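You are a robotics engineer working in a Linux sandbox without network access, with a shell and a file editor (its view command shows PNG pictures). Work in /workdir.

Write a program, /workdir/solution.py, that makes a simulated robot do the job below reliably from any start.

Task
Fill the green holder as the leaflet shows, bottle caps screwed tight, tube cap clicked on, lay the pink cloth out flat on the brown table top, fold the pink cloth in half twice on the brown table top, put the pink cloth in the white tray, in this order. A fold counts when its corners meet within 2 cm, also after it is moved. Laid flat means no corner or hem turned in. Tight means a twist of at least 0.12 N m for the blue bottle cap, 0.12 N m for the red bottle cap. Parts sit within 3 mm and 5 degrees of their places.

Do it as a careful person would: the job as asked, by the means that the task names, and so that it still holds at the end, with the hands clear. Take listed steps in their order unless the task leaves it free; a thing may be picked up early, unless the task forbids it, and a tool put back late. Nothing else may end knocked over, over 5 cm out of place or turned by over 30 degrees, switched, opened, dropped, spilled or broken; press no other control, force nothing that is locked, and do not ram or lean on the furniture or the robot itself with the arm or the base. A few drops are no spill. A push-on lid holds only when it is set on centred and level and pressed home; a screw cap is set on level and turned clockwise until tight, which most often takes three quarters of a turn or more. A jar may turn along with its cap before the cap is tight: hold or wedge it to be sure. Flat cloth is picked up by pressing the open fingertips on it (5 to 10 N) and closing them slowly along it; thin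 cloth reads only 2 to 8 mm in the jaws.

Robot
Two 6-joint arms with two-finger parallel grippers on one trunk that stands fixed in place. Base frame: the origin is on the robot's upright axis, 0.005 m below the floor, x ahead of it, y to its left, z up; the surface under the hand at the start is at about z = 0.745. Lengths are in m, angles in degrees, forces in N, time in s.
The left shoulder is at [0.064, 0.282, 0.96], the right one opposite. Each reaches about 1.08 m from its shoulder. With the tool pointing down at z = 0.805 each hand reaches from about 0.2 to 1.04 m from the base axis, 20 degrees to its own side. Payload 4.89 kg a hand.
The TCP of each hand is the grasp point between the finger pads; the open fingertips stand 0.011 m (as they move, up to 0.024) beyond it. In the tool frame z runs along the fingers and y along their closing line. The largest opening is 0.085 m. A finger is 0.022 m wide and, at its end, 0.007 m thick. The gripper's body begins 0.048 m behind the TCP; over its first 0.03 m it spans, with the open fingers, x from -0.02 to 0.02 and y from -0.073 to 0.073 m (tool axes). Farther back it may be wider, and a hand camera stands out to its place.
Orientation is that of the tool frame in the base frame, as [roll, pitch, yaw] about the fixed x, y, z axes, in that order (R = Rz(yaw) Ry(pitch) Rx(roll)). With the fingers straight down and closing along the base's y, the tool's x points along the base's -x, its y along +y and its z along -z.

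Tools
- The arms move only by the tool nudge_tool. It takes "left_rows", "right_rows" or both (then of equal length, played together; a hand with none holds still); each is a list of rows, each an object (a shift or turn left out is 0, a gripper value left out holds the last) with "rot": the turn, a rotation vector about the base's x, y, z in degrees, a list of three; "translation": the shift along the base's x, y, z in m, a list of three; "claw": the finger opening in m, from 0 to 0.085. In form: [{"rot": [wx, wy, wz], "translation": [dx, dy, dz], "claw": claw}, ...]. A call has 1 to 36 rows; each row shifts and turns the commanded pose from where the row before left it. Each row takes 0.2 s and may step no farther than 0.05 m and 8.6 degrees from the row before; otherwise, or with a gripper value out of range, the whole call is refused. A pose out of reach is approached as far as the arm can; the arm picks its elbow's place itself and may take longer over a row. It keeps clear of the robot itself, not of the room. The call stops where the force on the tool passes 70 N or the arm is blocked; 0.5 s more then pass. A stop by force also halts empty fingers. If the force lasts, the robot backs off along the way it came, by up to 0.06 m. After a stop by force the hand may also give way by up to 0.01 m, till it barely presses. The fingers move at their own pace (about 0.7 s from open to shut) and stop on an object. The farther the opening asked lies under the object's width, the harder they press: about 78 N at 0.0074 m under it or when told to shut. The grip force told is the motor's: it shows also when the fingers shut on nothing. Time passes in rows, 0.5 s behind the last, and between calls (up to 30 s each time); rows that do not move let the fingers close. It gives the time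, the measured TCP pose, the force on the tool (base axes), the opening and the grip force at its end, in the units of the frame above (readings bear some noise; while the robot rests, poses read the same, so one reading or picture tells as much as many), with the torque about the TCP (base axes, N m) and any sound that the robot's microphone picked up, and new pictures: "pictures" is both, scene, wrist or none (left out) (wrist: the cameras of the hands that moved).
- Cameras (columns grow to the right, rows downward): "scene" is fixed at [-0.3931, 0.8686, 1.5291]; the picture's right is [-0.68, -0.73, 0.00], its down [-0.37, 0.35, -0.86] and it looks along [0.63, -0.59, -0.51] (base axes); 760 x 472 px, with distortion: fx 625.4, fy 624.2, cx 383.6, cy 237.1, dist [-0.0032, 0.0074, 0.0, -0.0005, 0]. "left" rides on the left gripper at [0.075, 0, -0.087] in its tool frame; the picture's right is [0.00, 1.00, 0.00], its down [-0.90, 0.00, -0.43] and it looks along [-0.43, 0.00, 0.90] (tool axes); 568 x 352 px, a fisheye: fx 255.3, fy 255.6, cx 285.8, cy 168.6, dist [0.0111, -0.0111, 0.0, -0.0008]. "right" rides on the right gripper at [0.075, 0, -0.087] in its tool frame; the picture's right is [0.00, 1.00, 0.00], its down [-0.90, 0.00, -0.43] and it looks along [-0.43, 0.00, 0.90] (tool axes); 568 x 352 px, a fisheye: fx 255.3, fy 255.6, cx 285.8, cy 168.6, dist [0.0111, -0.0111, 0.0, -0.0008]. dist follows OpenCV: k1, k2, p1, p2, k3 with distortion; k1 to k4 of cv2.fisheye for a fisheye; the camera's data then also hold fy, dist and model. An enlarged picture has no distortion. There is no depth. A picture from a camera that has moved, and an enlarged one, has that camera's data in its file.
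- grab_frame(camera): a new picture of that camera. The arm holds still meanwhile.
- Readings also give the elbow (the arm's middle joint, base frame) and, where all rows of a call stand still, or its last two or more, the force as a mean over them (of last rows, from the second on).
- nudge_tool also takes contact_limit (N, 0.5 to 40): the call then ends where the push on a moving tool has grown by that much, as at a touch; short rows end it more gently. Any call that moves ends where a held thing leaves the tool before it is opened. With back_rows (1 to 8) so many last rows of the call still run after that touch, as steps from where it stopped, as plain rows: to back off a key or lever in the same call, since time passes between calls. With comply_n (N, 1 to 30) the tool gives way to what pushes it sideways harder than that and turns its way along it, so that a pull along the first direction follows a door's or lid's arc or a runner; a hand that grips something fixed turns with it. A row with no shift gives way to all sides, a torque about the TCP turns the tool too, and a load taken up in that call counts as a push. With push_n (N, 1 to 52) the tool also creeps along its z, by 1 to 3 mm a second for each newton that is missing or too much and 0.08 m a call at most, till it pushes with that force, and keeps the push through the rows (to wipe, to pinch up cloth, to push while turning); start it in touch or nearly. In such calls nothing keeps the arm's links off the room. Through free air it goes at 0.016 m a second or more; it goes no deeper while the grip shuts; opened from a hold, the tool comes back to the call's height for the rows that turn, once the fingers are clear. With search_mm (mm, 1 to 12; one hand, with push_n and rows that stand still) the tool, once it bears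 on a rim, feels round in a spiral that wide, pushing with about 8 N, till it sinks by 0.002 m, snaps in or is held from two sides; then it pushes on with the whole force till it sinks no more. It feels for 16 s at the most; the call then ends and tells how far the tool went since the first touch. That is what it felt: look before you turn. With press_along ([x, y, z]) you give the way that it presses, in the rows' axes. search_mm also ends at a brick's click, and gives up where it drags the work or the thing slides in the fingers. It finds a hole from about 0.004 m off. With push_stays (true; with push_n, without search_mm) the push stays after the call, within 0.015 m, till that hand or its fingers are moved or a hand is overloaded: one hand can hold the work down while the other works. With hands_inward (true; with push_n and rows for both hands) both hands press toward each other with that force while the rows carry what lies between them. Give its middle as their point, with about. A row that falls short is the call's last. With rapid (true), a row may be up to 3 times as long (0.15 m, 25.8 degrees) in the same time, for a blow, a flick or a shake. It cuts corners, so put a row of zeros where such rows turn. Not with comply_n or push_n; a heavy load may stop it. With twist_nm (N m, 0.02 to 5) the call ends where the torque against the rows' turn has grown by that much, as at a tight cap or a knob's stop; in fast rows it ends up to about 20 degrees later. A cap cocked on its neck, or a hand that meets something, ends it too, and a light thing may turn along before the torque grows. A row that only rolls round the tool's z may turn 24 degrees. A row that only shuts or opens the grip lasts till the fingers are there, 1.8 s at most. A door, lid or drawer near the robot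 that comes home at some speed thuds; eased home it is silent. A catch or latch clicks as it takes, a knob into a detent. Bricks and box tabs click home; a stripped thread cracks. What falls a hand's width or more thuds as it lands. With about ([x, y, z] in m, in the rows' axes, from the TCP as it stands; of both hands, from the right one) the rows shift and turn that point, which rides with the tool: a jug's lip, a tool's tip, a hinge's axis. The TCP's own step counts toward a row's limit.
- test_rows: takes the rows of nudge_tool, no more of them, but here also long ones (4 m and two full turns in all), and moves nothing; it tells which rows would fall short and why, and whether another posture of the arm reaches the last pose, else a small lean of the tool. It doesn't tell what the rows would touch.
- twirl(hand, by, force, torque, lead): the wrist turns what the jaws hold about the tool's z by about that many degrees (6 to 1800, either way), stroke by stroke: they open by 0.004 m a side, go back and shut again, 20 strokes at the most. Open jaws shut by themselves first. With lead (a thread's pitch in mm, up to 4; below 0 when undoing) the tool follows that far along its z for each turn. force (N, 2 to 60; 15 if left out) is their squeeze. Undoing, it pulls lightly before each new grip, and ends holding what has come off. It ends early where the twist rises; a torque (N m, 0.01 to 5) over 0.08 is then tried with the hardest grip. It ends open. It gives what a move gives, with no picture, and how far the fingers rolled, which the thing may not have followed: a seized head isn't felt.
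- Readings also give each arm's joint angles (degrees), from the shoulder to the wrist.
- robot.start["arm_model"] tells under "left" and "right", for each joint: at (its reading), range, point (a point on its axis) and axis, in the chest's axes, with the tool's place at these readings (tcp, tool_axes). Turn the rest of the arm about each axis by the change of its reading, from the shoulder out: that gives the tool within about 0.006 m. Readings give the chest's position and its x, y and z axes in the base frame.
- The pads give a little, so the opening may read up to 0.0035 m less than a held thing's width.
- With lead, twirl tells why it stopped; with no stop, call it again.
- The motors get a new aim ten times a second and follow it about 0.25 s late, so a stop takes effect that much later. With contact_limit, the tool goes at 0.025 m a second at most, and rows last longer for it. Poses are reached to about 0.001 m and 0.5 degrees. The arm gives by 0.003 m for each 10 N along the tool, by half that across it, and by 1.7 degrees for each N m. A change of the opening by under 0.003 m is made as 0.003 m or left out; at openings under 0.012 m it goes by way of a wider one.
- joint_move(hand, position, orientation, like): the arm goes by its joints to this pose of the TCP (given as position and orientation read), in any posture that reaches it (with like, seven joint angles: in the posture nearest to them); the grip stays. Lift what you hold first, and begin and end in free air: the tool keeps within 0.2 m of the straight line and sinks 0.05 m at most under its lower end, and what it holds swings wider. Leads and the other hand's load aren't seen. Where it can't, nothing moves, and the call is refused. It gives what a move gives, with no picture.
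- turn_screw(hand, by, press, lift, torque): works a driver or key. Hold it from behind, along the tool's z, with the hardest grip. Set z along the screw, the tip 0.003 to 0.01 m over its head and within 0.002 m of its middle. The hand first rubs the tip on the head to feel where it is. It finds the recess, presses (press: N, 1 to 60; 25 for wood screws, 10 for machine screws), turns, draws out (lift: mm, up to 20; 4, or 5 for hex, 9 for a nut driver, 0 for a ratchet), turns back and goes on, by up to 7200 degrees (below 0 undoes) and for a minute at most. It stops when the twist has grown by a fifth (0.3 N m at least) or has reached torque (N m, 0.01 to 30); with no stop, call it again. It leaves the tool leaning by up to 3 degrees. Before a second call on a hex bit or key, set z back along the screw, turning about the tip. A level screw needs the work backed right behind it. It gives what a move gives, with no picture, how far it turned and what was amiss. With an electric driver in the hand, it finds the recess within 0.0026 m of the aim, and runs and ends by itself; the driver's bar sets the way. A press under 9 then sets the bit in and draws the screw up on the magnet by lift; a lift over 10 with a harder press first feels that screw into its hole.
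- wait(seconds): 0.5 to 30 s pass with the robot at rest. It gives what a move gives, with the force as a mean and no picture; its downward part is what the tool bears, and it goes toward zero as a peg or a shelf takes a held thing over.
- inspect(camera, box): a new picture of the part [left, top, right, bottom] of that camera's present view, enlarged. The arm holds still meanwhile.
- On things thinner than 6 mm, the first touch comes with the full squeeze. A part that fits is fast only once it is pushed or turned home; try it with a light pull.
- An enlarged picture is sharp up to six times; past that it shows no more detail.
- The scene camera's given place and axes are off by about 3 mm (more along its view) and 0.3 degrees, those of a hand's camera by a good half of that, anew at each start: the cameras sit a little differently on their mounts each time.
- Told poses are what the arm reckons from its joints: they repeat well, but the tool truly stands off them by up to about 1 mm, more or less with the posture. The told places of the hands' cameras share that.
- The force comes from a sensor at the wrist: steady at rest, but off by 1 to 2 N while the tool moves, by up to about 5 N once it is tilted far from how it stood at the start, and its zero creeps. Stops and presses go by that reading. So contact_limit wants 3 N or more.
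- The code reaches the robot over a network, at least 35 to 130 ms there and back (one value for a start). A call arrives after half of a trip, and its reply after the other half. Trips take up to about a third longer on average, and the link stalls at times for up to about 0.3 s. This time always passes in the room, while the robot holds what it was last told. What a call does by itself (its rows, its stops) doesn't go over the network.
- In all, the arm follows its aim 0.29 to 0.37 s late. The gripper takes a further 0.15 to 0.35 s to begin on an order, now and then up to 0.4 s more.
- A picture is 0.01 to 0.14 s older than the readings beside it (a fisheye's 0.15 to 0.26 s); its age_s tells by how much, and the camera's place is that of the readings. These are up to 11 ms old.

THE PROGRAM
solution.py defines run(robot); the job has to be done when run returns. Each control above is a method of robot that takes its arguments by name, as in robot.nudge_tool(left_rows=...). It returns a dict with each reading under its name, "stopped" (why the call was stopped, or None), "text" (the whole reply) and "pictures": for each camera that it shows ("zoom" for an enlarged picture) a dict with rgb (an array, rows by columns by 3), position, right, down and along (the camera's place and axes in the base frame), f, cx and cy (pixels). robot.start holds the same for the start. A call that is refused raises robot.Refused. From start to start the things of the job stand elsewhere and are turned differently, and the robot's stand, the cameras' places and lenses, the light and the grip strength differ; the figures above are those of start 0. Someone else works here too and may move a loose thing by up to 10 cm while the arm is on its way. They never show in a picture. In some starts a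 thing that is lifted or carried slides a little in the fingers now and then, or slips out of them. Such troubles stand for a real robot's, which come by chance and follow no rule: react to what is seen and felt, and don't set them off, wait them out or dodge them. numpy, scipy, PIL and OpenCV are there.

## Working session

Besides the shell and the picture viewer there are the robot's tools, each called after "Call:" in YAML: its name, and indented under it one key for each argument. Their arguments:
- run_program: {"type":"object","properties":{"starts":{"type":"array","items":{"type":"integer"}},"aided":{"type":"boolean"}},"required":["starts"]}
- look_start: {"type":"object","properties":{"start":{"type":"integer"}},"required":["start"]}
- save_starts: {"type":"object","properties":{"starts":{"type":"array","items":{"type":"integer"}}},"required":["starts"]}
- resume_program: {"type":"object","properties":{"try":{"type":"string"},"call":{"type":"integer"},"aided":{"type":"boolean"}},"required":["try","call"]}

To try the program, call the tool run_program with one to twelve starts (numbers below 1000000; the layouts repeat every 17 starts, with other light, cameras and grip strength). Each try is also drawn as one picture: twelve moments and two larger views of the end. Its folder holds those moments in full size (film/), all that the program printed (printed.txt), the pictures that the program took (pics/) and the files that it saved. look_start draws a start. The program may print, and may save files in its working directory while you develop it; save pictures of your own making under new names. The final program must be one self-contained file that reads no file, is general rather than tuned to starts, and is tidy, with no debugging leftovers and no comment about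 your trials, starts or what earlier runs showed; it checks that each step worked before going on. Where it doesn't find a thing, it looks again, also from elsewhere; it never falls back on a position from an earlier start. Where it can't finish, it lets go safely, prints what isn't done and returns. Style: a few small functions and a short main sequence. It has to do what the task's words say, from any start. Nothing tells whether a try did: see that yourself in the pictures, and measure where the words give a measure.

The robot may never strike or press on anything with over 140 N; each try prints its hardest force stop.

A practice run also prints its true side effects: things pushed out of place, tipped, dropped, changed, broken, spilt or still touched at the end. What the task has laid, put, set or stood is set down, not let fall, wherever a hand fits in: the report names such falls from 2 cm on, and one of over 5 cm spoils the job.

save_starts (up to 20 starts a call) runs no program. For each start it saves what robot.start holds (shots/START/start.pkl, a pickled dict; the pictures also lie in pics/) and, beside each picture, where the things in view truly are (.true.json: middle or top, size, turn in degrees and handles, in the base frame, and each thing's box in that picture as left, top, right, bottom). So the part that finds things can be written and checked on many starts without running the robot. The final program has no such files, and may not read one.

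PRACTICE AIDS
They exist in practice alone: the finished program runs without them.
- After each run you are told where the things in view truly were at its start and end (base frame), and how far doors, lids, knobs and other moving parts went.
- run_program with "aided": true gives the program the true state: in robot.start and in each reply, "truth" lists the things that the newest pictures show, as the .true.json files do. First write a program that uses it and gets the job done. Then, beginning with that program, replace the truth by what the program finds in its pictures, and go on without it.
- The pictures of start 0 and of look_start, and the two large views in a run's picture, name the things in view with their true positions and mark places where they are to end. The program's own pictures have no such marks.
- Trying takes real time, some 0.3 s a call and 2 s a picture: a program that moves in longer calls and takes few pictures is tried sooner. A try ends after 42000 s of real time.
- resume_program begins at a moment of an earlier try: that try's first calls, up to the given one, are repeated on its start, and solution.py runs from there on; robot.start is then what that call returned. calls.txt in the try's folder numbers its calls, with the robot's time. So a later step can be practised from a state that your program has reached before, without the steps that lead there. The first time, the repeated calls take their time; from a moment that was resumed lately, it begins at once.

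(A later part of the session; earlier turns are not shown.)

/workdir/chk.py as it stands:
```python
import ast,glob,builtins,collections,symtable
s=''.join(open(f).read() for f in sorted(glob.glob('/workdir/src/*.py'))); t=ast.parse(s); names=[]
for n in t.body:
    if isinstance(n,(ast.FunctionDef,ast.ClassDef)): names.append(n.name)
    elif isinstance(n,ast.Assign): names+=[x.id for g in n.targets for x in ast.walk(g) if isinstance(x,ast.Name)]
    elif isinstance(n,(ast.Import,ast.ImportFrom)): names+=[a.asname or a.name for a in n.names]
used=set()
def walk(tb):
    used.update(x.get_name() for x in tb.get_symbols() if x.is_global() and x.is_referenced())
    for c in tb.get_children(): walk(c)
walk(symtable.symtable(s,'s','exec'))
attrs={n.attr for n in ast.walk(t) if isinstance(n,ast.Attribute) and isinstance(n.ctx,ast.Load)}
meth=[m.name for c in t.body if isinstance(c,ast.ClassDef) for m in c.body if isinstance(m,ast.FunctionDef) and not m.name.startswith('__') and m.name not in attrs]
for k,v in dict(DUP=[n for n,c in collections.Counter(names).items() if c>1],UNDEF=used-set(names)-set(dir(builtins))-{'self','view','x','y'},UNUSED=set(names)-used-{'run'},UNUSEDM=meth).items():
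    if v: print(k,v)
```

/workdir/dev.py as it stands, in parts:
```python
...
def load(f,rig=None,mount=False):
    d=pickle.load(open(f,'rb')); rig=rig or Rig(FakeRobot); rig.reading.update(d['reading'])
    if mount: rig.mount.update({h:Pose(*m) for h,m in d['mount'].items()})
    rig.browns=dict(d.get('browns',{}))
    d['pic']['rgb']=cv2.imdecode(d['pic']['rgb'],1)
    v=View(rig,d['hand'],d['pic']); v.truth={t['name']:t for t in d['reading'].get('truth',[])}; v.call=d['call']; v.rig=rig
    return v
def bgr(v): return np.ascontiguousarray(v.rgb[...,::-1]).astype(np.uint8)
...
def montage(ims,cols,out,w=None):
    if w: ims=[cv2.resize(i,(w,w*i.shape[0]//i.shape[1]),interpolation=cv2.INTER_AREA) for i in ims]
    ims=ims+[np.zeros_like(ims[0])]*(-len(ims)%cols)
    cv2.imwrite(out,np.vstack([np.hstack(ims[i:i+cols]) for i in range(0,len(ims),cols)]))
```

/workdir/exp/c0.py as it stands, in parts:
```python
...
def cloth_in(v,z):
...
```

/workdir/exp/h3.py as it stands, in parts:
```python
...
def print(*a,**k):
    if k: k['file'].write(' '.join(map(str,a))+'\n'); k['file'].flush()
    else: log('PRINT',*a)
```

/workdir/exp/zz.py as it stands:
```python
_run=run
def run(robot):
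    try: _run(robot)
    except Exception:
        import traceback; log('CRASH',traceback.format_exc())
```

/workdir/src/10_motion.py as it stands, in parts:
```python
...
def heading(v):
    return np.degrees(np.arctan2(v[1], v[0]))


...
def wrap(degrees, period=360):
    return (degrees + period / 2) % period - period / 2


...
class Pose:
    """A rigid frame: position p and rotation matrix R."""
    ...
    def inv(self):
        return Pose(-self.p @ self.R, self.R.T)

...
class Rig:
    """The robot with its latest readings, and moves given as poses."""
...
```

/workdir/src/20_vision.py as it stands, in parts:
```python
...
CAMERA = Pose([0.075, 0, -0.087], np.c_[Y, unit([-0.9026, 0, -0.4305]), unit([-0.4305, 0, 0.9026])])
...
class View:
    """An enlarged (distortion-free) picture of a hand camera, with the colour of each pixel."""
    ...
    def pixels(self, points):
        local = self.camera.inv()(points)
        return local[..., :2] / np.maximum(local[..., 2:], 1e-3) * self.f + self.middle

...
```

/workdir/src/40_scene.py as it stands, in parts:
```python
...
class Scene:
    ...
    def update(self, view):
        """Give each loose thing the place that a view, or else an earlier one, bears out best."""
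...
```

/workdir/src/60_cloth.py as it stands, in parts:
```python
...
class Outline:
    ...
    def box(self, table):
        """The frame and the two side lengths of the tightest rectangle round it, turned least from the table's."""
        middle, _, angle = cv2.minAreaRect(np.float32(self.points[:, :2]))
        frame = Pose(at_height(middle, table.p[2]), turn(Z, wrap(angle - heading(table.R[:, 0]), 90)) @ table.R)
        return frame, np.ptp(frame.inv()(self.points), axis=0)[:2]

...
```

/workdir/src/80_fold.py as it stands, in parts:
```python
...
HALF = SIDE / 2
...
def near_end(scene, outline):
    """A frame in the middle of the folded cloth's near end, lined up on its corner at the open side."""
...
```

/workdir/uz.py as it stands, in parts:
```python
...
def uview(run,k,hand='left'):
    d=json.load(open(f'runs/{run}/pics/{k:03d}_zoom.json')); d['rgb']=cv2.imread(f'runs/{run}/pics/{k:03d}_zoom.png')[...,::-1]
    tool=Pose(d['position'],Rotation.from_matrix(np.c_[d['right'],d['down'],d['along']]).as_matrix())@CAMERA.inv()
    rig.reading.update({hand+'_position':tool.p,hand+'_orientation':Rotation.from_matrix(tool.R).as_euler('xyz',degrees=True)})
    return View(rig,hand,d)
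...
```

```bash
cd /workdir && cat src/60_cloth.py; cat b.sh; ls exp keep
```

```text
# ---------------------------------------------------------------- the cloth's outline

SIDE = 0.3


@dataclass
class Corner:
    """A pointed place of the outline, with the straight stretches that leave it."""
    p: np.ndarray
    inward: np.ndarray
    angle: float = 90.0
    blunt: float = 0.0
    runs: tuple = ()
    index: int = 0

    @property
    def flaw(self):
        return abs(self.angle - 85) / 12 + self.blunt / 0.006 + sum(20 / len(run) for run in self.runs)


class Outline:
    """The cloth's edge as seen from above: anticlockwise points a millimetre apart."""

    def __init__(self, points):
        if np.sum(np.cross(points, np.roll(points, -1, axis=0))[:, 2]) < 0:
            points = points[::-1]
        loop = ndimage.gaussian_filter1d(points, 1.0, axis=0, mode="wrap")
        loop = np.r_[loop, loop[:1]]
        run = np.r_[0, np.cumsum(norm(np.diff(loop, axis=0)))]
        self.points = np.stack([np.interp(np.arange(0, run[-1], 0.001), run, axis) for axis in loop.T], axis=1)
        moments = cv2.moments(np.float32(self.points[:, :2] * 1000))
        self.open = moments["m00"] * 1e-6 / SIDE ** 2
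        self.centre = np.r_[np.array([moments["m10"], moments["m01"]]) / moments["m00"] / 1000, points[0, 2]]
        self.corners = self.find_corners()

    def box(self, table):
        """The frame and the two side lengths of the tightest rectangle round it, turned least from the table's."""
        middle, _, angle = cv2.minAreaRect(np.float32(self.points[:, :2]))
        frame = Pose(at_height(middle, table.p[2]), turn(Z, wrap(angle - heading(table.R[:, 0]), 90)) @ table.R)
        return frame, np.ptp(frame.inv()(self.points), axis=0)[:2]

    def tips(self, table):
        """The four outermost points, as [near, far] pairs for the left and for the right hand."""
        local = self.box(table)[0].inv()(self.points)
        return {hand: np.array([at_height(self.points[np.argmax(local @ (x, y, 0))], table.p[2]) for x in (-1, 1)])
                for hand, y in zip(HANDS, (1, -1))}

    def missing(self, *tips):
        """How much of a square corner's point is missing at the bluntest of some tips."""
        ways = [unit(at_height(tip - self.centre, 0)) for tip in tips]
        ends = [self.points[(self.points - tip) @ way > -0.015] @ np.cross(Z, way) for tip, way in zip(tips, ways)]
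        return max(0, max(map(np.ptp, ends)) / 2 - 0.015)

    def find_corners(self):
        ahead, behind = (unit(np.roll(self.points, n, axis=0) - self.points) for n in (-14, 14))
        bend = 180 - np.degrees(np.arctan2(np.cross(ahead, behind)[:, 2], np.sum(ahead * behind, axis=1))) % 360
        peaks = np.flatnonzero((bend > 40) & (bend == ndimage.maximum_filter1d(bend, 21, mode="wrap")))
        return sorted((self.corner_at(index) for index in peaks), key=lambda corner: corner.flaw)

    def corner_at(self, index):
        legs = [self.points[(index + way * np.arange(320)) % len(self.points)] for way in (1, -1)]
        ways = [unit(leg[18:26].mean(axis=0) - leg[4:12].mean(axis=0)) for leg in legs]
        feet = [leg[4:26].mean(axis=0) for leg in legs]
        along = np.linalg.lstsq(np.c_[ways[0], -ways[1]], feet[1] - feet[0], rcond=None)[0]
        blunt = norm(self.points - feet[0] - along[0] * ways[0]).min()
        point = feet[0] + along[0] * ways[0] if blunt < 0.004 else self.points[index]
        angle = np.degrees(np.arccos(np.clip(ways[0] @ ways[1], -1, 1)))
        return Corner(point, unit(ways[0] + ways[1]), angle, blunt, tuple(straight_part(leg) for leg in legs), index)

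    def whole_edges(self):
        """Pairs of square corners, anticlockwise, with a straight side of the cloth between them; the best first."""
        found = []
        for a, b in itertools.permutations([corner for corner in self.corners if 55 < corner.angle < 112], 2):
            side = np.roll(self.points, -a.index, axis=0)[:(b.index - a.index) % len(self.points)]
            bow, short = norm(np.cross(side - a.p, unit(b.p - a.p))).max(), SIDE - norm(b.p - a.p)
            if bow < 0.025 and -0.02 < short < 0.04:
                found.append((a.flaw + b.flaw + max(short, 0) / 0.015 + bow / 0.01, a, b))
        return [pair for _, *pair in sorted(found, key=lambda each: each[0])]


def straight_part(leg):
    """The start of a stretch of outline, up to its first kink or clear bend."""
    index = np.arange(16, len(leg) - 10)
    before, after = unit(leg[index] - leg[index - 10]), unit(leg[index + 10] - leg[index])
    overall = unit(leg[index] - leg[0])
    ends = (np.sum(before * after, axis=1) < np.cos(np.radians(24))) | (np.sum(overall * after, axis=1) < np.cos(np.radians(32)))
    return leg[:index[ends.argmax()] + 5] if ends.any() else leg


def cloth_in(view, z):
    pink = cv2.morphologyEx(view.mask("pink").astype(np.uint8), cv2.MORPH_OPEN, np.ones((3, 3), np.uint8))
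    found = outlines(pink, 400)
    if not found:
        raise Trouble("the pink cloth was not found")
    return Outline(view.on_plane(found[0], z + 0.002))
#!/bin/bash
cd /workdir; cat src/*.py exp/dbg.py "$@" exp/zz.py > solution.py; python3 -m py_compile solution.py; python3 chk.py; date
exp:
80_spine.py
80_v091.py
80_v096.py
c0.py
cap.py
cl.py
dbg.py
e1.py
e2.py
e3.py
e4.py
e5.py
e6.py
e7.py
e8.py
f1.py
f2.py
f3.py
f4.py
f5.py
f6.py
f7.py
f8.py
f9.py
fx.py
g1.py
g2.py
g3.py
g4.py
g5.py
g6.py
g7.py
g8.py
g9.py
h1.py
h2.py
h3.py
h4.py
hang.py
i1.py
i2.py
i3.py
i4.py
i5.py
i6.py
i7.py
i8.py
i9.py
j1.py
j2.py
j3.py
j4.py
k0.py
k1.py
k2.py
k3.py
kit.py
known.py
lib0.py
m1.py
m2.py
n1.py
now.py
old_80_fold.py.txt
peek.py
rel.py
res.py
undo.py
zz.py

keep:
final_v1.py
final_v2.py
```

```bash
cd /workdir && python3 -c "
from PIL import Image
fs=['runs/113_start198/pics/%s_zoom.png'%n for n in (731,745,761,766,772,773)]
ims=[Image.open(f).convert('RGB') for f in fs]
out=Image.new('RGB',(1500,1000))
for k,i in enumerate(ims):
    out.paste(i.resize((500,500)),((k%3)*500,(k//3)*500))
out.save('m.png')
"; cat src/70_spread.py
```

```text
# ---------------------------------------------------------------- handling the cloth

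FRONT = -0.35
LANE = -0.02
PINCH = 0.04
LAYER = 0.0007
INSET = 0.032
ROUNDS = 70
FLAT = 0.95
BLUNT = 0.007
HEM = 0.008
DIAGONAL = SIDE * 2 ** 0.5
# Ways of the fingertips in the table's frame, as (x, y, z) or (x, z).
TRAILING = ((-0.21, 0.07, 0.43), (-0.205, -0.04, 0.345), (-0.18, -0.35, 0.04))
OVER_EDGE = ((-0.25, 0.31), (FRONT - 0.05, 0.3), (FRONT - 0.04, 0.05), (-0.2, 0.035))
TOWARD_ROBOT = ((-0.12, 0.32), (0.0, 0.31), (-0.02, 0.25), (-0.25, 0.04), (FRONT + 0.052, 0.004))


def at_least(pose, z):
    return pose.shifted(Z * max(0, z - pose.p[2]))


def apart(poses, by, up):
    """The hands' poses, lifted and drawn away from each other."""
    middle = np.mean([pose.p for pose in poses.values()], axis=0)
    return {hand: pose.shifted(unit(at_height(pose.p - middle, 0)) * by + Z * up) for hand, pose in poses.items()}


def park(rig, scene, *hands):
    """Take hands up and aside; where a wrist would meet the trunk on the way, they are tipped forward first."""
    aside = {"left": 0.36, "right": -0.36}
    for _ in range(3):
        clear = apart({hand: at_least(rig.pose(hand), scene.z + 0.17) for hand in HANDS}, 0.06, 0)
        stops = {hand: (clear[hand], hand_down(scene.table([-0.33, aside[hand], 0.25]), 180)) for hand in hands}
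        if rig.move_both(stops) != "out of reach":
            return
        rig.rows({hand: [{"translation": [0, 0, 0.008], "rot": [0, 4, 0]}] * 3 for hand in hands})


def look_down(rig, scene, hand, target, height, radius):
    rig.move(hand, at_least(rig.pose(hand), scene.z + 0.12), viewpoint(rig.arm[hand], target, height), claw=OPEN, rest=1)
    return picture(rig, hand, ring(target, radius))


def see_cloth(rig, scene, hand="left", whole=True, at=(-0.16, LANE)):
    """The cloth's outline from above; from higher up if it does not show."""
    view = look_down(rig, scene, hand, scene.table([*at, 0]), 0.38, 0.25)
    with contextlib.suppress(Trouble):
        outline = cloth_in(view, scene.z)
        if not whole or view.holds(view.pixels(outline.points)).all():
            return outline
    return cloth_in(look_down(rig, scene, hand, scene.table([*at, 0]), 0.5, 0.45), scene.z)


def stance(rig, scene, hand, point, side):
    """The most upright pose with the fingertips at a point and the camera to a side, and what it costs."""
    for lean in (0, 10, -10, 20, -20, 30, -30, 40, -40):
        pose = hand_down(point, side, lean)
        pose = pose.shifted(0.009 * abs(np.sin(np.radians(lean))) * Z - pose.R[:, 2] * fingertip(0))
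        if rig.arm[hand].reaches(pose) and all(scene.clearance(pose(hand_points(each))) > 0.005 for each in (PINCH, 0)):
            return pose, abs(lean) + abs(rig.arm[hand].roll(pose)) / 20
    return None, np.inf


def courses(rig, scene, marks):
    """Poses for the hands through marks {hand: (fingertip point, heading of the pinched ridge)}; None if there are none."""
    options = {hand: [] for hand in marks[0]}
    for hand, flip in itertools.product(options, (0, 180)):
        poses, costs = zip(*(stance(rig, scene, hand, mark[hand][0], mark[hand][1] + flip) for mark in marks))
        if np.isfinite(sum(costs)):
            rolls = [rig.arm[hand].roll(pose) for pose in (rig.pose(hand),) * holds_cloth(rig, hand) + poses]
            options[hand] += [(np.mean(costs), poses)] * bool(np.all(abs(np.diff(rolls)) < 160))
    for choice in sorted(itertools.product(*options.values()), key=lambda choice: sum(cost for cost, _ in choice)):
        ways = {hand: poses for hand, (_, poses) in zip(options, choice)}
        if gets_through(rig, scene, ways):
            return ways
    return None


def approach(rig, scene, ways):
    """The stops by which the empty hands come to hover where their ways begin: they line up before they close in."""
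    poses = {hand: way[0] for hand, way in ways.items()}
    return {hand: (rig.pose(hand),) * 4 if holds_cloth(rig, hand) else
            (at_least(rig.pose(hand), scene.z + 0.12), rig.arm[hand].within_reach(wide), pose.shifted(Z * 0.08), pose.shifted(Z * 0.03))
            for (hand, pose), wide in zip(poses.items(), apart(poses, max(0, 0.11 - spacing(poses) / 2), 0.13).values())}


def spacing(poses):
    return norm(np.ptp([pose.p for pose in poses.values()], axis=0))


def gets_through(rig, scene, ways):
    return rig.can_move({hand: (*stops, *ways[hand]) for hand, stops in approach(rig, scene, ways).items()})


def holds_cloth(rig, *hands):
    return all(LAYER < rig.width(hand) < 0.014 for hand in hands)


def touch_down(rig, scene, ways, opening):
    """Bring the empty hands down to where their ways begin; tells which hands these are."""
    if not ways:
        raise Trouble("the hands cannot get at the cloth")
    poses = {hand: way[0] for hand, way in ways.items() if not holds_cloth(rig, hand)}
    if rig.move_both({hand: stops for hand, stops in approach(rig, scene, ways).items() if hand in poses}, claw=opening):
        raise Trouble("the hands were stopped on their way to the cloth")
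    rig.follow({hand: [pose.shifted(Z * 0.001)] for hand, pose in poses.items()}, step=0.005, contact_limit=8)
    return list(poses)


def squeeze(rig, hands):
    """Ease and shut again those jaws that have stalled short of their full force."""
    for _ in range(3):
        weak = [hand for hand in hands if rig.reading[hand + "_grip_force"] < 0.7 * rig.strength]
        if weak:
            rig.rows({hand: [{"claw": max(0.0035, rig.width(hand) + 0.001)}, {"claw": 0.0}] for hand in weak})


def pinch(rig, scene, ways, inward=None):
    """Press the open fingertips on the cloth, shut them along it and lift it a little; a hand that misses goes inward."""
    for _ in range(3 if inward else 1):
        hands = touch_down(rig, scene, ways, PINCH)
        closing = [{}] * 3 + [{"claw": PINCH * share} for share in (3 / 4, 2 / 4, 1 / 4, 0)] + [{}] * 3
        rig.rows({hand: closing for hand in hands}, push_n=7)
        squeeze(rig, hands)
        rig.follow({hand: [rig.pose(hand).shifted(Z * 0.015)] for hand in hands}, step=0.01, claw=0)
        thin = [hand for hand in hands if rig.width(hand) < 2 * LAYER]
        if not thin:
            return
        rig.grip(thin, PINCH)
        ways = inward and {hand: [way[0].shifted(inward[hand] * 0.01), *way[1:]] for hand, way in ways.items()}
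    raise Trouble("the cloth was not caught")


def draw(rig, ways, part=slice(None), **options):
    """Take the pinched cloth along a part of the ways."""
    stopped = rig.move_both({hand: way[part] for hand, way in ways.items()}, **options)
    if not holds_cloth(rig, *ways):
        raise Trouble("the cloth has slipped out")
    if stopped and "contact_limit" not in options:
        raise Trouble("the hands were stopped: " + stopped)


def smooth_off(rig, scene, *hands):
    """Open the fingers while they press on the cloth, so that they spread the pinched ridge again."""
    rig.rows({hand: [{}] * 2 + [{"claw": (PINCH + 0.005) * share} for share in (1 / 3, 2 / 3, 1)] for hand in hands}, push_n=5)
    rig.follow({hand: [at_least(rig.pose(hand), scene.z + 0.09)] for hand in hands}, step=0.02)


def put_down(rig, scene):
    """Trail what a hand still holds of the cloth onto the free part of the table, and take the hands away."""
    for last, hand in enumerate(sorted(HANDS, key=lambda hand: holds_cloth(rig, hand))):
        if last and holds_cloth(rig, hand):
            way = [hand_down(scene.table(place), 180) for place in ((-0.21, 0.14, 0.36), (-0.19, -0.17, 0.045))]
            rig.move(hand, at_least(rig.pose(hand), scene.z + 0.15), *way, step=0.03)
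        rig.grip([hand], PINCH)
        park(rig, scene, hand)


def abreast(scene, x, y, z, span, ridges, yaw=0.0):
    """A mark for both hands side by side, at a place in the table's frame."""
    frame = scene.table @ Pose([x, y, z], turn(Z, yaw))
    return {hand: (frame(Y * sign * span / 2), heading(frame.R[:, 0]) - sign * ridges) for hand, sign in zip(HANDS, (1, -1))}


def laying_marks(scene, grasp, ridges, places, span, y):
    """From a grasp up to the first place with the cloth slack, and then through all places with the hands a span apart."""
    left, right = (scene.table.inv()(grasp[hand][0]) for hand in HANDS)
    slack, (x, z) = min(norm(left - right), span) - 0.035, places[0]
    halfway = abreast(scene, *((left + right)[:2] / 4 + (x / 2, y / 2)), 0.17, slack, ridges, wrap(heading(left - right) - 90) / 2)
    return [grasp, halfway, abreast(scene, x, y, z, slack, ridges)] + [abreast(scene, x, y, z, span, ridges) for x, z in places]


def lay_out(rig, scene, grasp, ridges, places, span, y=LANE):
    """Lift the cloth by two points, pull it taut between them and draw it through places onto the table."""
    for twists in sorted(itertools.product(*([0] if holds_cloth(rig, hand) else [0, 30, -30, 60, -60] for hand in HANDS)), key=norm):
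        twisted = {hand: (grasp[hand][0], grasp[hand][1] + twist) for hand, twist in zip(HANDS, twists)}
        ways = courses(rig, scene, laying_marks(scene, twisted, ridges, places, span, y))
        if ways:
            break
    pinch(rig, scene, ways, {hand: level(ridge) for hand, (_, ridge) in grasp.items()})
    draw(rig, ways, slice(1, 3))
    draw(rig, ways, slice(3, 4), step=0.004, contact_limit=4)
    short = {hand: rig.pose(hand).p - way[3].p + unit(way[2].p - way[3].p) * 0.001 for hand, way in ways.items()}
    draw(rig, {hand: [pose.shifted(short[hand]) for pose in way] for hand, way in ways.items()}, slice(4, None), step=0.03)


def at_corner(corner):
    return corner.p + corner.inward * INSET, heading(corner.inward)


def lay_by_edge(rig, scene, a, b):
    """Lay the cloth out by the corners of one side: up over the table's edge, or toward the robot."""
    if unit(b.p - a.p) @ scene.table.R[:, 1] > -0.3:
        lay_out(rig, scene, {"left": at_corner(b), "right": at_corner(a)}, 135, OVER_EDGE + ((-0.045, 0.004),), SIDE - 0.015)
    else:
        lay_out(rig, scene, {"left": at_corner(a), "right": at_corner(b)}, 45, TOWARD_ROBOT, SIDE - 0.015)
    smooth_off(rig, scene, *HANDS)


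def held_point(rig, scene):
    return rig.pose("right")(Z * fingertip(0)), heading(scene.table.R[:, 1])


def trail(rig, scene, corners):
    """Hang the cloth from the right hand by one of some corners and trail it sideways onto the table; gives its far tip."""
    park(rig, scene, "left")
    along, ways = heading(scene.table.R[:, 1]), None
    for corner in sorted(corners, key=lambda corner: scene.table.inv()(at_corner(corner)[0])[0] < FRONT + 0.015):
        point, ridge = at_corner(corner)
        marks = [(point, ridge), (at_height(point, scene.z + 0.15), along + wrap(ridge - along) / 2)]
        ways = courses(rig, scene, [{"right": mark} for mark in marks + [(scene.table(place), along) for place in TRAILING]])
        if ways:
            break
    pinch(rig, scene, ways, ways and {"right": corner.inward})
    draw(rig, ways, slice(1, 3), rest=3)
    draw(rig, ways, slice(3, None), step=0.03)
    return max(see_cloth(rig, scene, whole=False).corners, key=lambda corner: norm(corner.p - held_point(rig, scene)[0]))


def trail_by_corner(rig, scene, corners):
    """Trail the cloth, again and again by the tip that hung lowest, till its length shows that a corner is held."""
    for _ in range(4):
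        tip = trail(rig, scene, corners)
        if norm(tip.p - held_point(rig, scene)[0]) > 0.265:
            return tip
        put_down(rig, scene)
        corners = sorted(see_cloth(rig, scene).corners, key=lambda corner: -corner.p @ scene.table.R[:, 1])
    raise Trouble("no corner of the cloth was caught")


def shake_out(rig, scene, outline, skip):
    """Keep one corner in the right hand, and find the next one by way of a smooth triangle."""
    spots = outline.corners + [Corner(outline.centre - Y * INSET, Y)]
    run = max(trail_by_corner(rig, scene, np.roll(spots, -skip)).runs, key=len)
    point = run[min(len(run) - 15, 60)]
    inward = unit(at_height(held_point(rig, scene)[0] - point, 0))
    grasp = {"left": (point + inward * INSET, heading(inward)), "right": held_point(rig, scene)}
    lay_out(rig, scene, grasp, 90, OVER_EDGE + ((-0.06, 0.035),), 0.38, LANE - 0.05)
    smooth_off(rig, scene, "left")
    held = held_point(rig, scene)
    misplaced = lambda corner: max(0.04, abs(norm(corner.p - held[0]) - (SIDE - INSET))) * 2 + corner.p @ scene.table.R[:, 0]
    corner = min(see_cloth(rig, scene, whole=False).corners, key=lambda corner: misplaced(corner) + 0.01 * corner.flaw)
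    lay_out(rig, scene, {"left": at_corner(corner), "right": held}, 45, TOWARD_ROBOT, SIDE - 0.015)
    smooth_off(rig, scene, *HANDS)


def diagonals(tips):
    """Both diagonals as (left end, right end), the shorter one first."""
    return sorted(zip(tips["left"], tips["right"][::-1]), key=lambda ends: norm(ends[0] - ends[1]))


def stretch(rig, scene, outline, left, right):
    """Draw two opposite corners apart under the shut fingertips, which squares the cloth, and stroke their points flat."""
    outward = {"left": unit(left - right), "right": unit(right - left)}
    spots = {hand: end - outward[hand] * 0.024 for hand, end in zip(HANDS, (left, right))}
    touch_down(rig, scene, courses(rig, scene, [{hand: (spot, heading(spot - rig.arm[hand].base)) for hand, spot in spots.items()}]), 0)
    each = (DIAGONAL + 0.004 - norm(left - right)) / 2
    rig.rows({hand: [{}] * 2 + [{"translation": (outward[hand] * each / 4).tolist()}] * 4 for hand in HANDS},
             push_n=5, press_along=[0, 0, -1])
    for hand, end in zip(HANDS, (left, right)):
        stroke = [Z * 0.003] + [outward[hand] * (0.018 + outline.missing(end)) / 3] * 3 + [Z * -0.003]
        rig.rows({hand: [{"translation": shift.tolist()} for shift in stroke]})
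    rig.follow({hand: [at_least(rig.pose(hand), scene.z + 0.09)] for hand in HANDS}, step=0.02)


def spread_cloth(rig, scene):
    """Lay the cloth out till its whole square shows; a bent point is stroked out, and if that is no help all begins anew."""
    reached, bent, failed = 0.0, 0, 0
    for attempt in range(ROUNDS):
        park(rig, scene, "right")
        outline = see_cloth(rig, scene)
        edges = outline.whole_edges() if outline.open > min(reached + 0.05, 0.75) else []
        short, long = diagonals(outline.tips(scene.table))
        skew, missing = norm(np.subtract(*long)) - norm(np.subtract(*short)), outline.missing(*short, *long)
        square = len(edges) >= 4 and outline.open > 0.84 and missing < BLUNT
        leeway = min(attempt / 30, 1)
        if square and outline.open > FLAT - 0.025 * leeway and skew < 0.007 + 0.006 * leeway:
            square = all(norm(a.p - b.p) > SIDE - HEM and scene.table.inv()(a.p)[0] > FRONT for a, b in edges[:4])
            if square:
                return outline
        reached, bent = outline.open, bent + (outline.open > 0.75 and not square)
        try:
            if not edges or bent > 4 or failed > 1:
                reached, bent = 0.0, 0
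                shake_out(rig, scene, outline, failed)
            elif square or (bent % 2 == 0 and outline.open > 0.84 and BLUNT <= missing < 0.02):
                stretch(rig, scene, outline, *(short if square or outline.missing(*short) >= BLUNT else long))
            else:
                lay_by_edge(rig, scene, *edges[failed % len(edges)])
            failed = 0
        except Trouble as trouble:
            print("Trying again:", trouble)
            put_down(rig, scene)
            failed += 1
    raise Trouble("the pink cloth does not lie flat")
```

View /workdir/m.png

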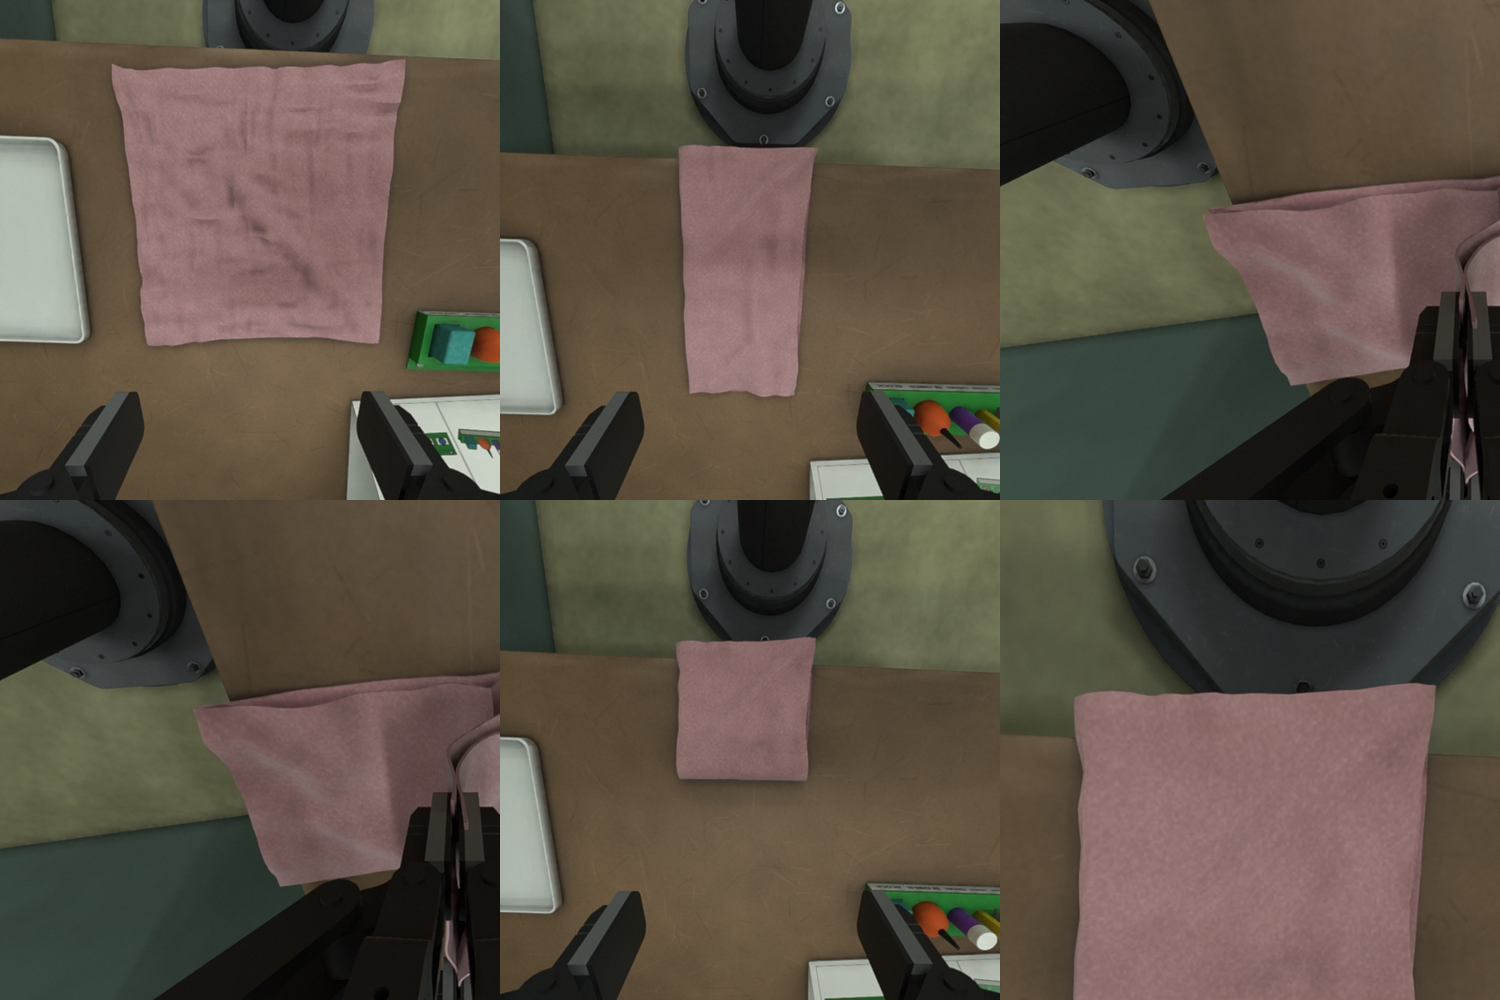

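```bash
cd /workdir; cat dev.py | head -40; for s in 195 196 197 198 199 200 201 202 203 204 205 206; do echo $s $(tail -1 runs/113_start$s/calls.txt) :: $(ls runs/113_start$s/pics/*_zoom.png | sed 's/.*\///;s/_zoom.png//' | sort -n | tail -14 | tr '\n' ' '); done; sed -n 1,400p src/20_vision.py | grep -n "def \|^class " 
```

```text
import glob,pickle,sys
for _f in sorted(glob.glob('/workdir/src/*.py')): exec(compile(open(_f).read(),_f,'exec'))
np.set_printoptions(precision=4,suppress=True,linewidth=200)
_start=pickle.load(open('/workdir/shots/0/start.pkl','rb'))
class FakeRobot: start=_start
def load(f,rig=None,mount=False):
    d=pickle.load(open(f,'rb')); rig=rig or Rig(FakeRobot); rig.reading.update(d['reading'])
    if mount: rig.mount.update({h:Pose(*m) for h,m in d['mount'].items()})
    rig.browns=dict(d.get('browns',{}))
    d['pic']['rgb']=cv2.imdecode(d['pic']['rgb'],1)
    v=View(rig,d['hand'],d['pic']); v.truth={t['name']:t for t in d['reading'].get('truth',[])}; v.call=d['call']; v.rig=rig
    return v
def bgr(v): return np.ascontiguousarray(v.rgb[...,::-1]).astype(np.uint8)
PAL=np.array([[60,90,120],[255,255,255],[200,160,255],[0,255,255],[0,128,255],[0,0,255],[200,0,150],[255,0,0],[160,160,0],[0,200,0],[0,0,0]],np.uint8)
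def montage(ims,cols,out,w=None):
    if w: ims=[cv2.resize(i,(w,w*i.shape[0]//i.shape[1]),interpolation=cv2.INTER_AREA) for i in ims]
    ims=ims+[np.zeros_like(ims[0])]*(-len(ims)%cols)
    cv2.imwrite(out,np.vstack([np.hstack(ims[i:i+cols]) for i in range(0,len(ims),cols)]))
195 405 978.9 s nudge_tool :: 336 351 362 381 393 400 401 410 412 419 421 444 446 447
196 367 905.8 s nudge_tool :: 300 311 321 335 349 356 357 367 369 377 379 404 406 407
197 325 773.9 s nudge_tool :: 260 270 285 299 305 311 312 325 327 334 336 361 363 364
198 759 2022.7 s nudge_tool :: 711 721 731 745 761 766 772 773 775 783 785 811 813 814
199 334 827.6 s nudge_tool :: 265 280 290 305 318 324 325 335 337 344 346 369 371 372
200 421 1055.8 s nudge_tool :: 359 369 379 395 409 415 416 428 430 437 439 463 465 466
201 447 1100.7 s nudge_tool :: 393 403 413 429 441 447 453 454 456 463 465 489 491 492
202 344 830.1 s nudge_tool :: 276 287 297 311 325 331 332 344 346 353 355 380 382 383
203 1063 2561.0 s nudge_tool :: 1024 1034 1044 1054 1068 1080 1086 1087 1089 1096 1098 1120 1122 1123
204 342 838.9 s nudge_tool :: 268 279 289 305 320 326 327 340 342 349 351 376 378 379
205 638 1622.8 s nudge_tool :: 591 601 611 627 639 645 651 652 654 661 663 686 688 689
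206 476 1144.5 s nudge_tool :: 416 426 436 452 466 472 473 482 484 492 494 518 520 521
15:class View:
18:    def __init__(self, rig, hand, picture):
30:    def camera(self):
33:    def classify(self, browns):
50:    def mask(self, *names):
53:    def pixels(self, points):
57:    def on_plane(self, pixels, z):
62:    def holds(self, pixels, margin=2):
66:def picture(rig, hand, points):
79:def ring(centre, radius):
83:def viewpoint(arm, target, height, side=180.0):
95:def outlines(mask, least):
```

```bash
cd /workdir && sed -n 1,100p src/20_vision.py; sed -n 1,330p src/10_motion.py
```

```text
# ---------------------------------------------------------------- pictures

# Hues as (log red/green, log blue/green), counted from the hue of the brown table top; shade deepens them.
HUES = {"brown": [(0, 0), (-0.04, 0.06)], "white": [(-0.22, 0.24), (-0.17, 0.13), (-0.28, 0.08)],
        "pink": [(0.03, 0.32), (0.1, 0.23)], "yellow": [(-0.06, -0.55), (0, -1.1)], "orange": [(0.48, -0.62), (0.5, -1.0)],
        "red": [(0.5, 0.2), (0.85, -0.15), (0.92, -0.55)], "purple": [(0.08, 0.7), (0.33, 1.05)],
        "blue": [(-0.52, 0.65), (-0.7, 0.85)], "teal": [(-0.83, 0.28)], "green": [(-0.55, -0.05), (-0.95, -0.3)]}
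COLOURS = list(HUES) + ["black"]
CAMERA = Pose([0.075, 0, -0.087], np.c_[Y, unit([-0.9026, 0, -0.4305]), unit([-0.4305, 0, 0.9026])])
FREE_VIEW = 17.0


class View:
    """An enlarged (distortion-free) picture of a hand camera, with the colour of each pixel."""

    def __init__(self, rig, hand, picture):
        self.mount, self.hand = rig.mount, hand
        self.tool, self.opening = rig.pose(hand), rig.width(hand)
        axes = np.c_[picture["right"], picture["down"], picture["along"]]
        self.told = Pose(picture["position"], Rotation.from_matrix(axes).as_matrix())
        self.f, self.middle = picture["f"], np.array([picture["cx"], picture["cy"]])
        self.rgb = np.asarray(picture["rgb"], np.float32)
        self.shape = self.rgb.shape[:2]
        self.hidden = shadow(self, self.tool, fingers(self.opening))
        self.classify(rig.browns)

    @property
    def camera(self):
        return self.told @ self.mount[self.hand]

    def classify(self, browns):
        logs = np.log(cv2.GaussianBlur(self.rgb, (0, 0), 1.0) + 4)
        tones = np.dstack([logs[..., [0, 2]] - logs[..., [1]], logs.mean(axis=2)])
        some = tones[::4, ::4][self.hidden[::4, ::4] == 0]
        brown = browns.get(self.hand, np.array([0.2, -0.28, 4.5]))
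        for reach in (0.1, 0.08) if self.hand in browns else (0.2, 0.14, 0.1, 0.08):
            near = (norm(some[:, :2] - brown[:2]) < reach) & (some[:, 2] > 3.7)
            if near.mean() > 0.06:
                brown = np.median(some[near], axis=0)
        if near.mean() > 0.35:
            browns[self.hand] = brown
        self.hue, self.light = np.float32(tones - brown)[..., :2], tones[..., 2] - brown[2]
        gaps = [np.min([norm(self.hue - np.float32(hue)) for hue in hues], axis=0) for hues in HUES.values()]
        self.colours = np.argmin(gaps, axis=0)
        dark = self.light < np.where(self.mask("white"), -0.55, -1.0)
        self.colours[dark & self.mask("brown", "white", "pink")] = COLOURS.index("black")

    def mask(self, *names):
        return np.isin(self.colours, [COLOURS.index(name) for name in names])

    def pixels(self, points):
        local = self.camera.inv()(points)
        return local[..., :2] / np.maximum(local[..., 2:], 1e-3) * self.f + self.middle

    def on_plane(self, pixels, z):
        camera = self.camera
        rays = np.c_[(np.reshape(pixels, (-1, 2)) - self.middle) / self.f, np.ones(np.size(pixels) // 2)] @ camera.R.T
        return camera.p + rays * (z - camera.p[2]) / np.minimum(rays[:, 2:], -0.02)

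    def holds(self, pixels, margin=2):
        return np.all((pixels >= margin) & (pixels < np.array(self.shape[::-1]) - 1 - margin), axis=-1)


def picture(rig, hand, points):
    """An enlarged picture that takes in the given points, as far as the camera sees them."""
    lens = rig.robot.start["pictures"][hand]
    local = (rig.pose(hand) @ CAMERA).inv()(points)
    angle = np.minimum(np.arctan2(norm(local[:, :2]), local[:, 2]), 1.0)
    spots = unit(local[:, :2]) * angle[:, None] * lens["f"] + [lens["cx"], lens["cy"]]
    size = np.array(lens["rgb"].shape[1::-1])
    low = np.clip(spots.min(axis=0), 0, size - 60)
    high = np.clip(spots.max(axis=0), low + 60, size)
    reply = rig.call("inspect", camera=hand, box=[int(v) for v in (*low, *high)])
    return View(rig, hand, reply["pictures"]["zoom"])


def ring(centre, radius):
    return np.array([centre + radius * level(angle) for angle in range(0, 360, 30)])


def viewpoint(arm, target, height, side=180.0):
    """A reachable hand pose whose camera sees the target, clear of the fingers, from about overhead."""
    for back in np.arange(0, 0.6, 0.02):
        eye = target + height * Z + back * unit(at_height(arm.base - target, 0))
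        along = unit(target - eye)
        right = unit(np.cross(along, level(side)))
        pose = Pose(eye, turn(right, -FREE_VIEW) @ np.c_[right, np.cross(along, right), along]) @ CAMERA.inv()
        if arm.reaches(pose):
            return pose
    raise Trouble("a place to look at is out of reach")


def outlines(mask, least):
    """Outer contours of the mask's patches of at least so many pixels, the largest first."""
    found = cv2.findContours(mask.astype(np.uint8), cv2.RETR_EXTERNAL, cv2.CHAIN_APPROX_NONE)[0]
    found = sorted(found, key=cv2.contourArea, reverse=True)
    return [each[:, 0].astype(float) for each in found if cv2.contourArea(each) >= least]
"""Fill the wiping-kit holder, then spread the pink cloth, fold it twice and lay it in the tray."""
import contextlib
import functools
import itertools
from dataclasses import dataclass

import cv2
import numpy as np
from scipy import ndimage
from scipy.optimize import least_squares, minimize
from scipy.spatial import ConvexHull, KDTree
from scipy.spatial.transform import Rotation

HANDS = ("left", "right")
X, Y, Z = np.eye(3)
DOWN = np.diag([-1.0, 1.0, -1.0])
OPEN = 0.085


class Trouble(Exception):
    """A step did not work out."""


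# ---------------------------------------------------------------- geometry

def unit(v):
    v = np.asarray(v, float)
    return v / np.maximum(np.linalg.norm(v, axis=-1, keepdims=True), 1e-12)


def norm(v):
    return np.linalg.norm(v, axis=-1)


def turn(axis, degrees):
    return Rotation.from_rotvec(unit(axis) * np.radians(degrees)).as_matrix()


def rotvec(matrix):
    return Rotation.from_matrix(matrix).as_rotvec(degrees=True)


def heading(v):
    return np.degrees(np.arctan2(v[1], v[0]))


def level(degrees):
    return np.array([np.cos(np.radians(degrees)), np.sin(np.radians(degrees)), 0.0])


def wrap(degrees, period=360):
    return (degrees + period / 2) % period - period / 2


def at_height(point, z):
    return np.array([point[0], point[1], z])


class Pose:
    """A rigid frame: position p and rotation matrix R."""

    def __init__(self, p=(0, 0, 0), R=None):
        self.p = np.array(p, float)
        self.R = np.eye(3) if R is None else np.array(R, float)

    def __matmul__(self, other):
        return Pose(self(other.p), self.R @ other.R)

    def __call__(self, points):
        return np.asarray(points, float) @ self.R.T + self.p

    def inv(self):
        return Pose(-self.p @ self.R, self.R.T)

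    def shifted(self, by):
        return Pose(self.p + by, self.R)

    def varied(self, step):
        """Shifted by step[:3] and turned about its origin by the rotation vector step[3:]."""
        return Pose(self.p + step[:3], Rotation.from_rotvec(step[3:]).as_matrix() @ self.R)

    def toward(self, other, share):
        spin = Rotation.from_matrix(other.R @ self.R.T).as_rotvec()
        return self.varied(np.r_[other.p - self.p, spin] * share)


def hand_down(point, camera_side, lean=0.0):
    """Fingers down at a point, the camera toward a heading; lean tips the wrist away from the camera."""
    return Pose(point, turn(Z, camera_side + 180) @ turn(Y, lean) @ DOWN)


# ---------------------------------------------------------------- arms

class Arm:
    """Closed-form reach and wrist roll of one arm, with the elbow up."""

    def __init__(self, model, chest):
        points, axes = np.array(model["point"]) + chest, np.array(model["axis"])
        gap = lambda a, b, axis: norm(np.cross(b - a, unit(axis)))
        self.base = at_height(points[0], points[1][2])
        self.longest = gap(points[1], points[3], axes[1]) + gap(points[3], points[4], axes[1])
        self.offset = (points[5] - self.base) @ unit(axes[1])
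        self.wrist = gap(points[5], points[6], axes[6])
        self.flange = gap(points[5], model["tcp"] + chest, axes[5])
        self.table = None

    def wrist_links(self, p, along):
        """The axis of the middle wrist joint, and the three wrist joints' places up to the forearm's end."""
        centre = p - self.flange * along
        out = centre - self.base
        across = level(heading(out) + 90 - np.degrees(np.arcsin(np.clip(self.offset / norm(out[:2]), -1, 1))))
        axis = np.cross(along, across)
        return axis, centre - np.cumsum([0 * Z, self.wrist * unit(axis), self.offset * across], axis=0)

    def wrist_points(self, pose):
        """Points all round the wrist's housings."""
        joints = self.wrist_links(pose.p, pose.R[:, 2])[1]
        line = np.linspace(joints[:-1], joints[1:], 5).reshape(-1, 1, 3)
        return (line + 0.062 * unit(list(itertools.product((-1, 0, 1), repeat=3)))).reshape(-1, 3)

    def roll(self, pose):
        back = -self.wrist_links(pose.p, pose.R[:, 2])[0]
        return np.degrees(np.arctan2(np.cross(back, pose.R[:, 0]) @ pose.R[:, 2], back @ pose.R[:, 0]))

    def reaches(self, pose):
        """Whether the pose is in reach, with the wrist short of the wall at the table's right end."""
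        axis, joints = self.wrist_links(pose.p, pose.R[:, 2])
        if self.table and self.table.inv()(joints)[:, 1].min() < -0.515:
            return False
        return 0.2 < norm(joints[2] - self.base) < self.longest - 0.006 and norm(axis) > 0.35 and abs(self.roll(pose)) < 171

    def within_reach(self, pose):
        """The pose, drawn toward the arm's base if it lies too far out."""
        for _ in range(3):
            excess = norm(self.wrist_links(pose.p, pose.R[:, 2])[1][2] - self.base) - self.longest + 0.004
            if excess > 0:
                pose = pose.shifted(unit(at_height(self.base - pose.p, 0)) * excess)
        return pose

    def between(self, start, end, share):
        """A pose on the way from start to end that keeps the wrist roll inside its range."""
        p = start.p + (end.p - start.p) * share
        along = unit(start.R[:, 2] * (1 - share) + end.R[:, 2] * share)
        roll = self.roll(start) * (1 - share) + self.roll(end) * share
        x = turn(along, roll) @ -unit(self.wrist_links(p, along)[0])
        return Pose(p, np.c_[x, np.cross(along, x), along])


def resample(paths, step, degrees):
    """Spread rows evenly over dense paths (one per hand), so that no row is longer than asked."""
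    lengths = [[max(norm(b.p - a.p) / step, norm(rotvec(b.R @ a.R.T)) / degrees)
                for a, b in zip(path, path[1:])] for path in paths.values()]
    run = np.r_[0, np.cumsum(np.max(lengths, axis=0) + 1e-9)]
    marks = np.interp(np.linspace(0, run[-1], int(np.ceil(run[-1])) + 1), run, np.arange(len(run)))
    index = np.minimum(marks.astype(int), len(run) - 2)
    return {hand: [path[i].toward(path[i + 1], mark - i) for i, mark in zip(index, marks)]
            for hand, path in paths.items()}


def rows_along(path):
    return [{"translation": (b.p - a.p).tolist(), "rot": rotvec(b.R @ a.R.T).tolist()} for a, b in zip(path, path[1:])]


class Rig:
    """The robot with its latest readings, and moves given as poses."""

    def __init__(self, robot):
        self.robot = robot
        self.reading = dict(robot.start)
        chest = np.array(robot.start["chest position"])
        self.arm = {hand: Arm(robot.start["arm_model"][hand], chest) for hand in HANDS}
        self.mount, self.browns, self.heard, self.strength = {hand: Pose() for hand in HANDS}, {}, "", 0.0

    def call(self, control, **arguments):
        reply = getattr(self.robot, control)(**arguments)
        self.reading.update(reply)
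        self.heard += str(reply.get("heard", ""))
        self.strength = max(self.strength, *(self.reading[hand + "_grip_force"] for hand in HANDS))
        return reply

    def pose(self, hand):
        angles = self.reading[hand + "_orientation"]
        return Pose(self.reading[hand + "_position"], Rotation.from_euler("xyz", angles, degrees=True).as_matrix())

    def width(self, hand):
        return self.reading[hand + "_gripper_width"]

    def rows(self, rows, **options):
        """Play rows for one or both hands; tells why they were stopped, or None."""
        for first in range(0, max(map(len, rows.values())), 36):
            part = {hand + "_rows": each[first:first + 36] for hand, each in rows.items()}
            reply = self.call("nudge_tool", **part, **options)
            if reply["stopped"] or "out of reach" in reply["text"]:
                return reply["stopped"] or "out of reach"
        return None

    def follow(self, paths, step=0.045, degrees=8.0, claw=None, rest=0, **options):
        """Run the hands together through dense lists of poses, from where they stand."""
        paths = resample({hand: [self.pose(hand)] + list(path) for hand, path in paths.items()}, step, degrees)
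        rows = {hand: rows_along([start, *map(self.arm[hand].within_reach, way)]) + [{}] * rest
                for hand, (start, *way) in paths.items()}
        if claw is not None:
            for each in rows.values():
                each[0]["claw"] = float(min(claw, OPEN))
        return self.rows(rows, **options)

    def route(self, hand, *stops):
        legs = zip((self.pose(hand),) + stops, stops)
        return [self.arm[hand].between(a, b, share) for a, b in legs for share in np.linspace(0, 1, 13)[1:]]

    def move(self, hand, *stops, **options):
        return self.follow({hand: self.route(hand, *stops)}, **options)

    def move_both(self, stops, **options):
        return self.follow({hand: self.route(hand, *each) for hand, each in stops.items()}, **options)

    def shift(self, hand, by, **options):
        return self.follow({hand: [self.pose(hand).shifted(by)]}, **options)

    def can_move(self, stops):
        """Whether the arms would get through the poses, with arms and hands clear of each other."""
        routes = {hand: self.route(hand, *each) for hand, each in stops.items()}
        pairs = zip(*(routes.get(hand, itertools.repeat(self.pose(hand))) for hand in HANDS))
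        if min(hand_gap(left.inv() @ right) for left, right in pairs) < 0.006:
            return False
        skip = 4 if max(map(len, stops.values())) <= 12 else 6
        rows = {hand + "_rows": rows_along(([self.pose(hand)] + route)[::skip]) for hand, route in routes.items()}
        try:
            return "fall short" not in self.robot.test_rows(**rows)["text"]
        except self.robot.Refused:
            return False

    def grip(self, hands, width, **options):
        return self.rows({hand: [{"claw": float(np.clip(width, 0, OPEN))}] for hand in hands}, **options)
```

```bash
cd /workdir && cat > ov.py <<'EOF'
from dev import *
import json
from types import SimpleNamespace as NS
rig=Rig(FakeRobot)
def uview(run,k,hand='left'):
    d=json.load(open(f'runs/{run}/pics/{k:03d}_zoom.json')); d['rgb']=cv2.imread(f'runs/{run}/pics/{k:03d}_zoom.png')[...,::-1]
    tool=Pose(d['position'],Rotation.from_matrix(np.c_[d['right'],d['down'],d['along']]).as_matrix())@CAMERA.inv()
    rig.reading.update({hand+'_position':tool.p,hand+'_orientation':Rotation.from_matrix(tool.R).as_euler('xyz',degrees=True)})
    return View(rig,hand,d)
D={195:(393,400,447),196:(349,356,407),197:(305,311,364),198:(766,772,814),199:(318,324,372),200:(409,415,466),201:(447,453,492),202:(325,331,383),203:(1080,1086,1123),204:(320,326,379),205:(645,651,689),206:(466,472,521)}
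ims=[]
for s,(f,t,e) in D.items():
    run=f'113_start{s}'; rig.browns={}
    vt=uview(run,t); z=vt.told.p[2]-0.38
    ot=cloth_in(vt,z); T=ot.box(Pose([0,0,z]))[0]; sc=NS(table=T,z=z)
    vf=uview(run,f); of=cloth_in(vf,z+.001)
    a,b=near_end(sc,of),near_end(sc,ot)
    ca,cb=a(Y*HALF/2),b(Y*HALF/2)
    print(s,'z %.3f'%z,'top-free at open corner',np.round(1000*(T.inv()(cb)-T.inv()(ca)))[:2],'yaw',round(wrap(heading(b.R[:,0])-heading(a.R[:,0])),1),'box',np.round(1000*ot.box(T)[1]))
    ve=uview(run,e,'right'); oe=cloth_in(uview(run,e-1,'right'),z); n=near_end(sc,oe)(Y*HALF/2)
    for v,c in ((uview(run,t+1),cb),(ve,n)):
        im=cv2.copyMakeBorder(bgr(v),120,120,120,120,0); u=v.pixels(c+T.R@[.015,-.015,0]).astype(int)+120
        cr=cv2.resize(im[u[1]-90:u[1]+90,u[0]-90:u[0]+90],(200,200),interpolation=cv2.INTER_CUBIC); cv2.putText(cr,str(s),(2,14),0,.5,(0,255,255),1); ims.append(cr)
montage(ims,8,'m.png')
EOF
python3 ov.py
```

```text
195 z 0.731 top-free at open corner [1. 2.] yaw 1.0 box [153. 155.]
196 z 0.739 top-free at open corner [-3. -1.] yaw 1.8 box [148. 156.]
197 z 0.735 top-free at open corner [ 1. -1.] yaw 0.9 box [152. 153.]
198 z 0.728 top-free at open corner [-3.  3.] yaw 2.3 box [152. 159.]
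199 z 0.746 top-free at open corner [3. 7.] yaw -1.2 box [148. 154.]
200 z 0.746 top-free at open corner [2. 0.] yaw 1.1 box [156. 156.]
201 z 0.744 top-free at open corner [5. 5.] yaw -0.5 box [153. 157.]
202 z 0.741 top-free at open corner [-3. -1.] yaw 1.5 box [153. 154.]
203 z 0.749 top-free at open corner [1. 4.] yaw -0.7 box [151. 156.]
204 z 0.744 top-free at open corner [-2. -1.] yaw 2.1 box [155. 154.]
205 z 0.744 top-free at open corner [ 1. -1.] yaw 0.2 box [148. 151.]
206 z 0.742 top-free at open corner [-1.  2.] yaw 1.1 box [152. 159.]
```

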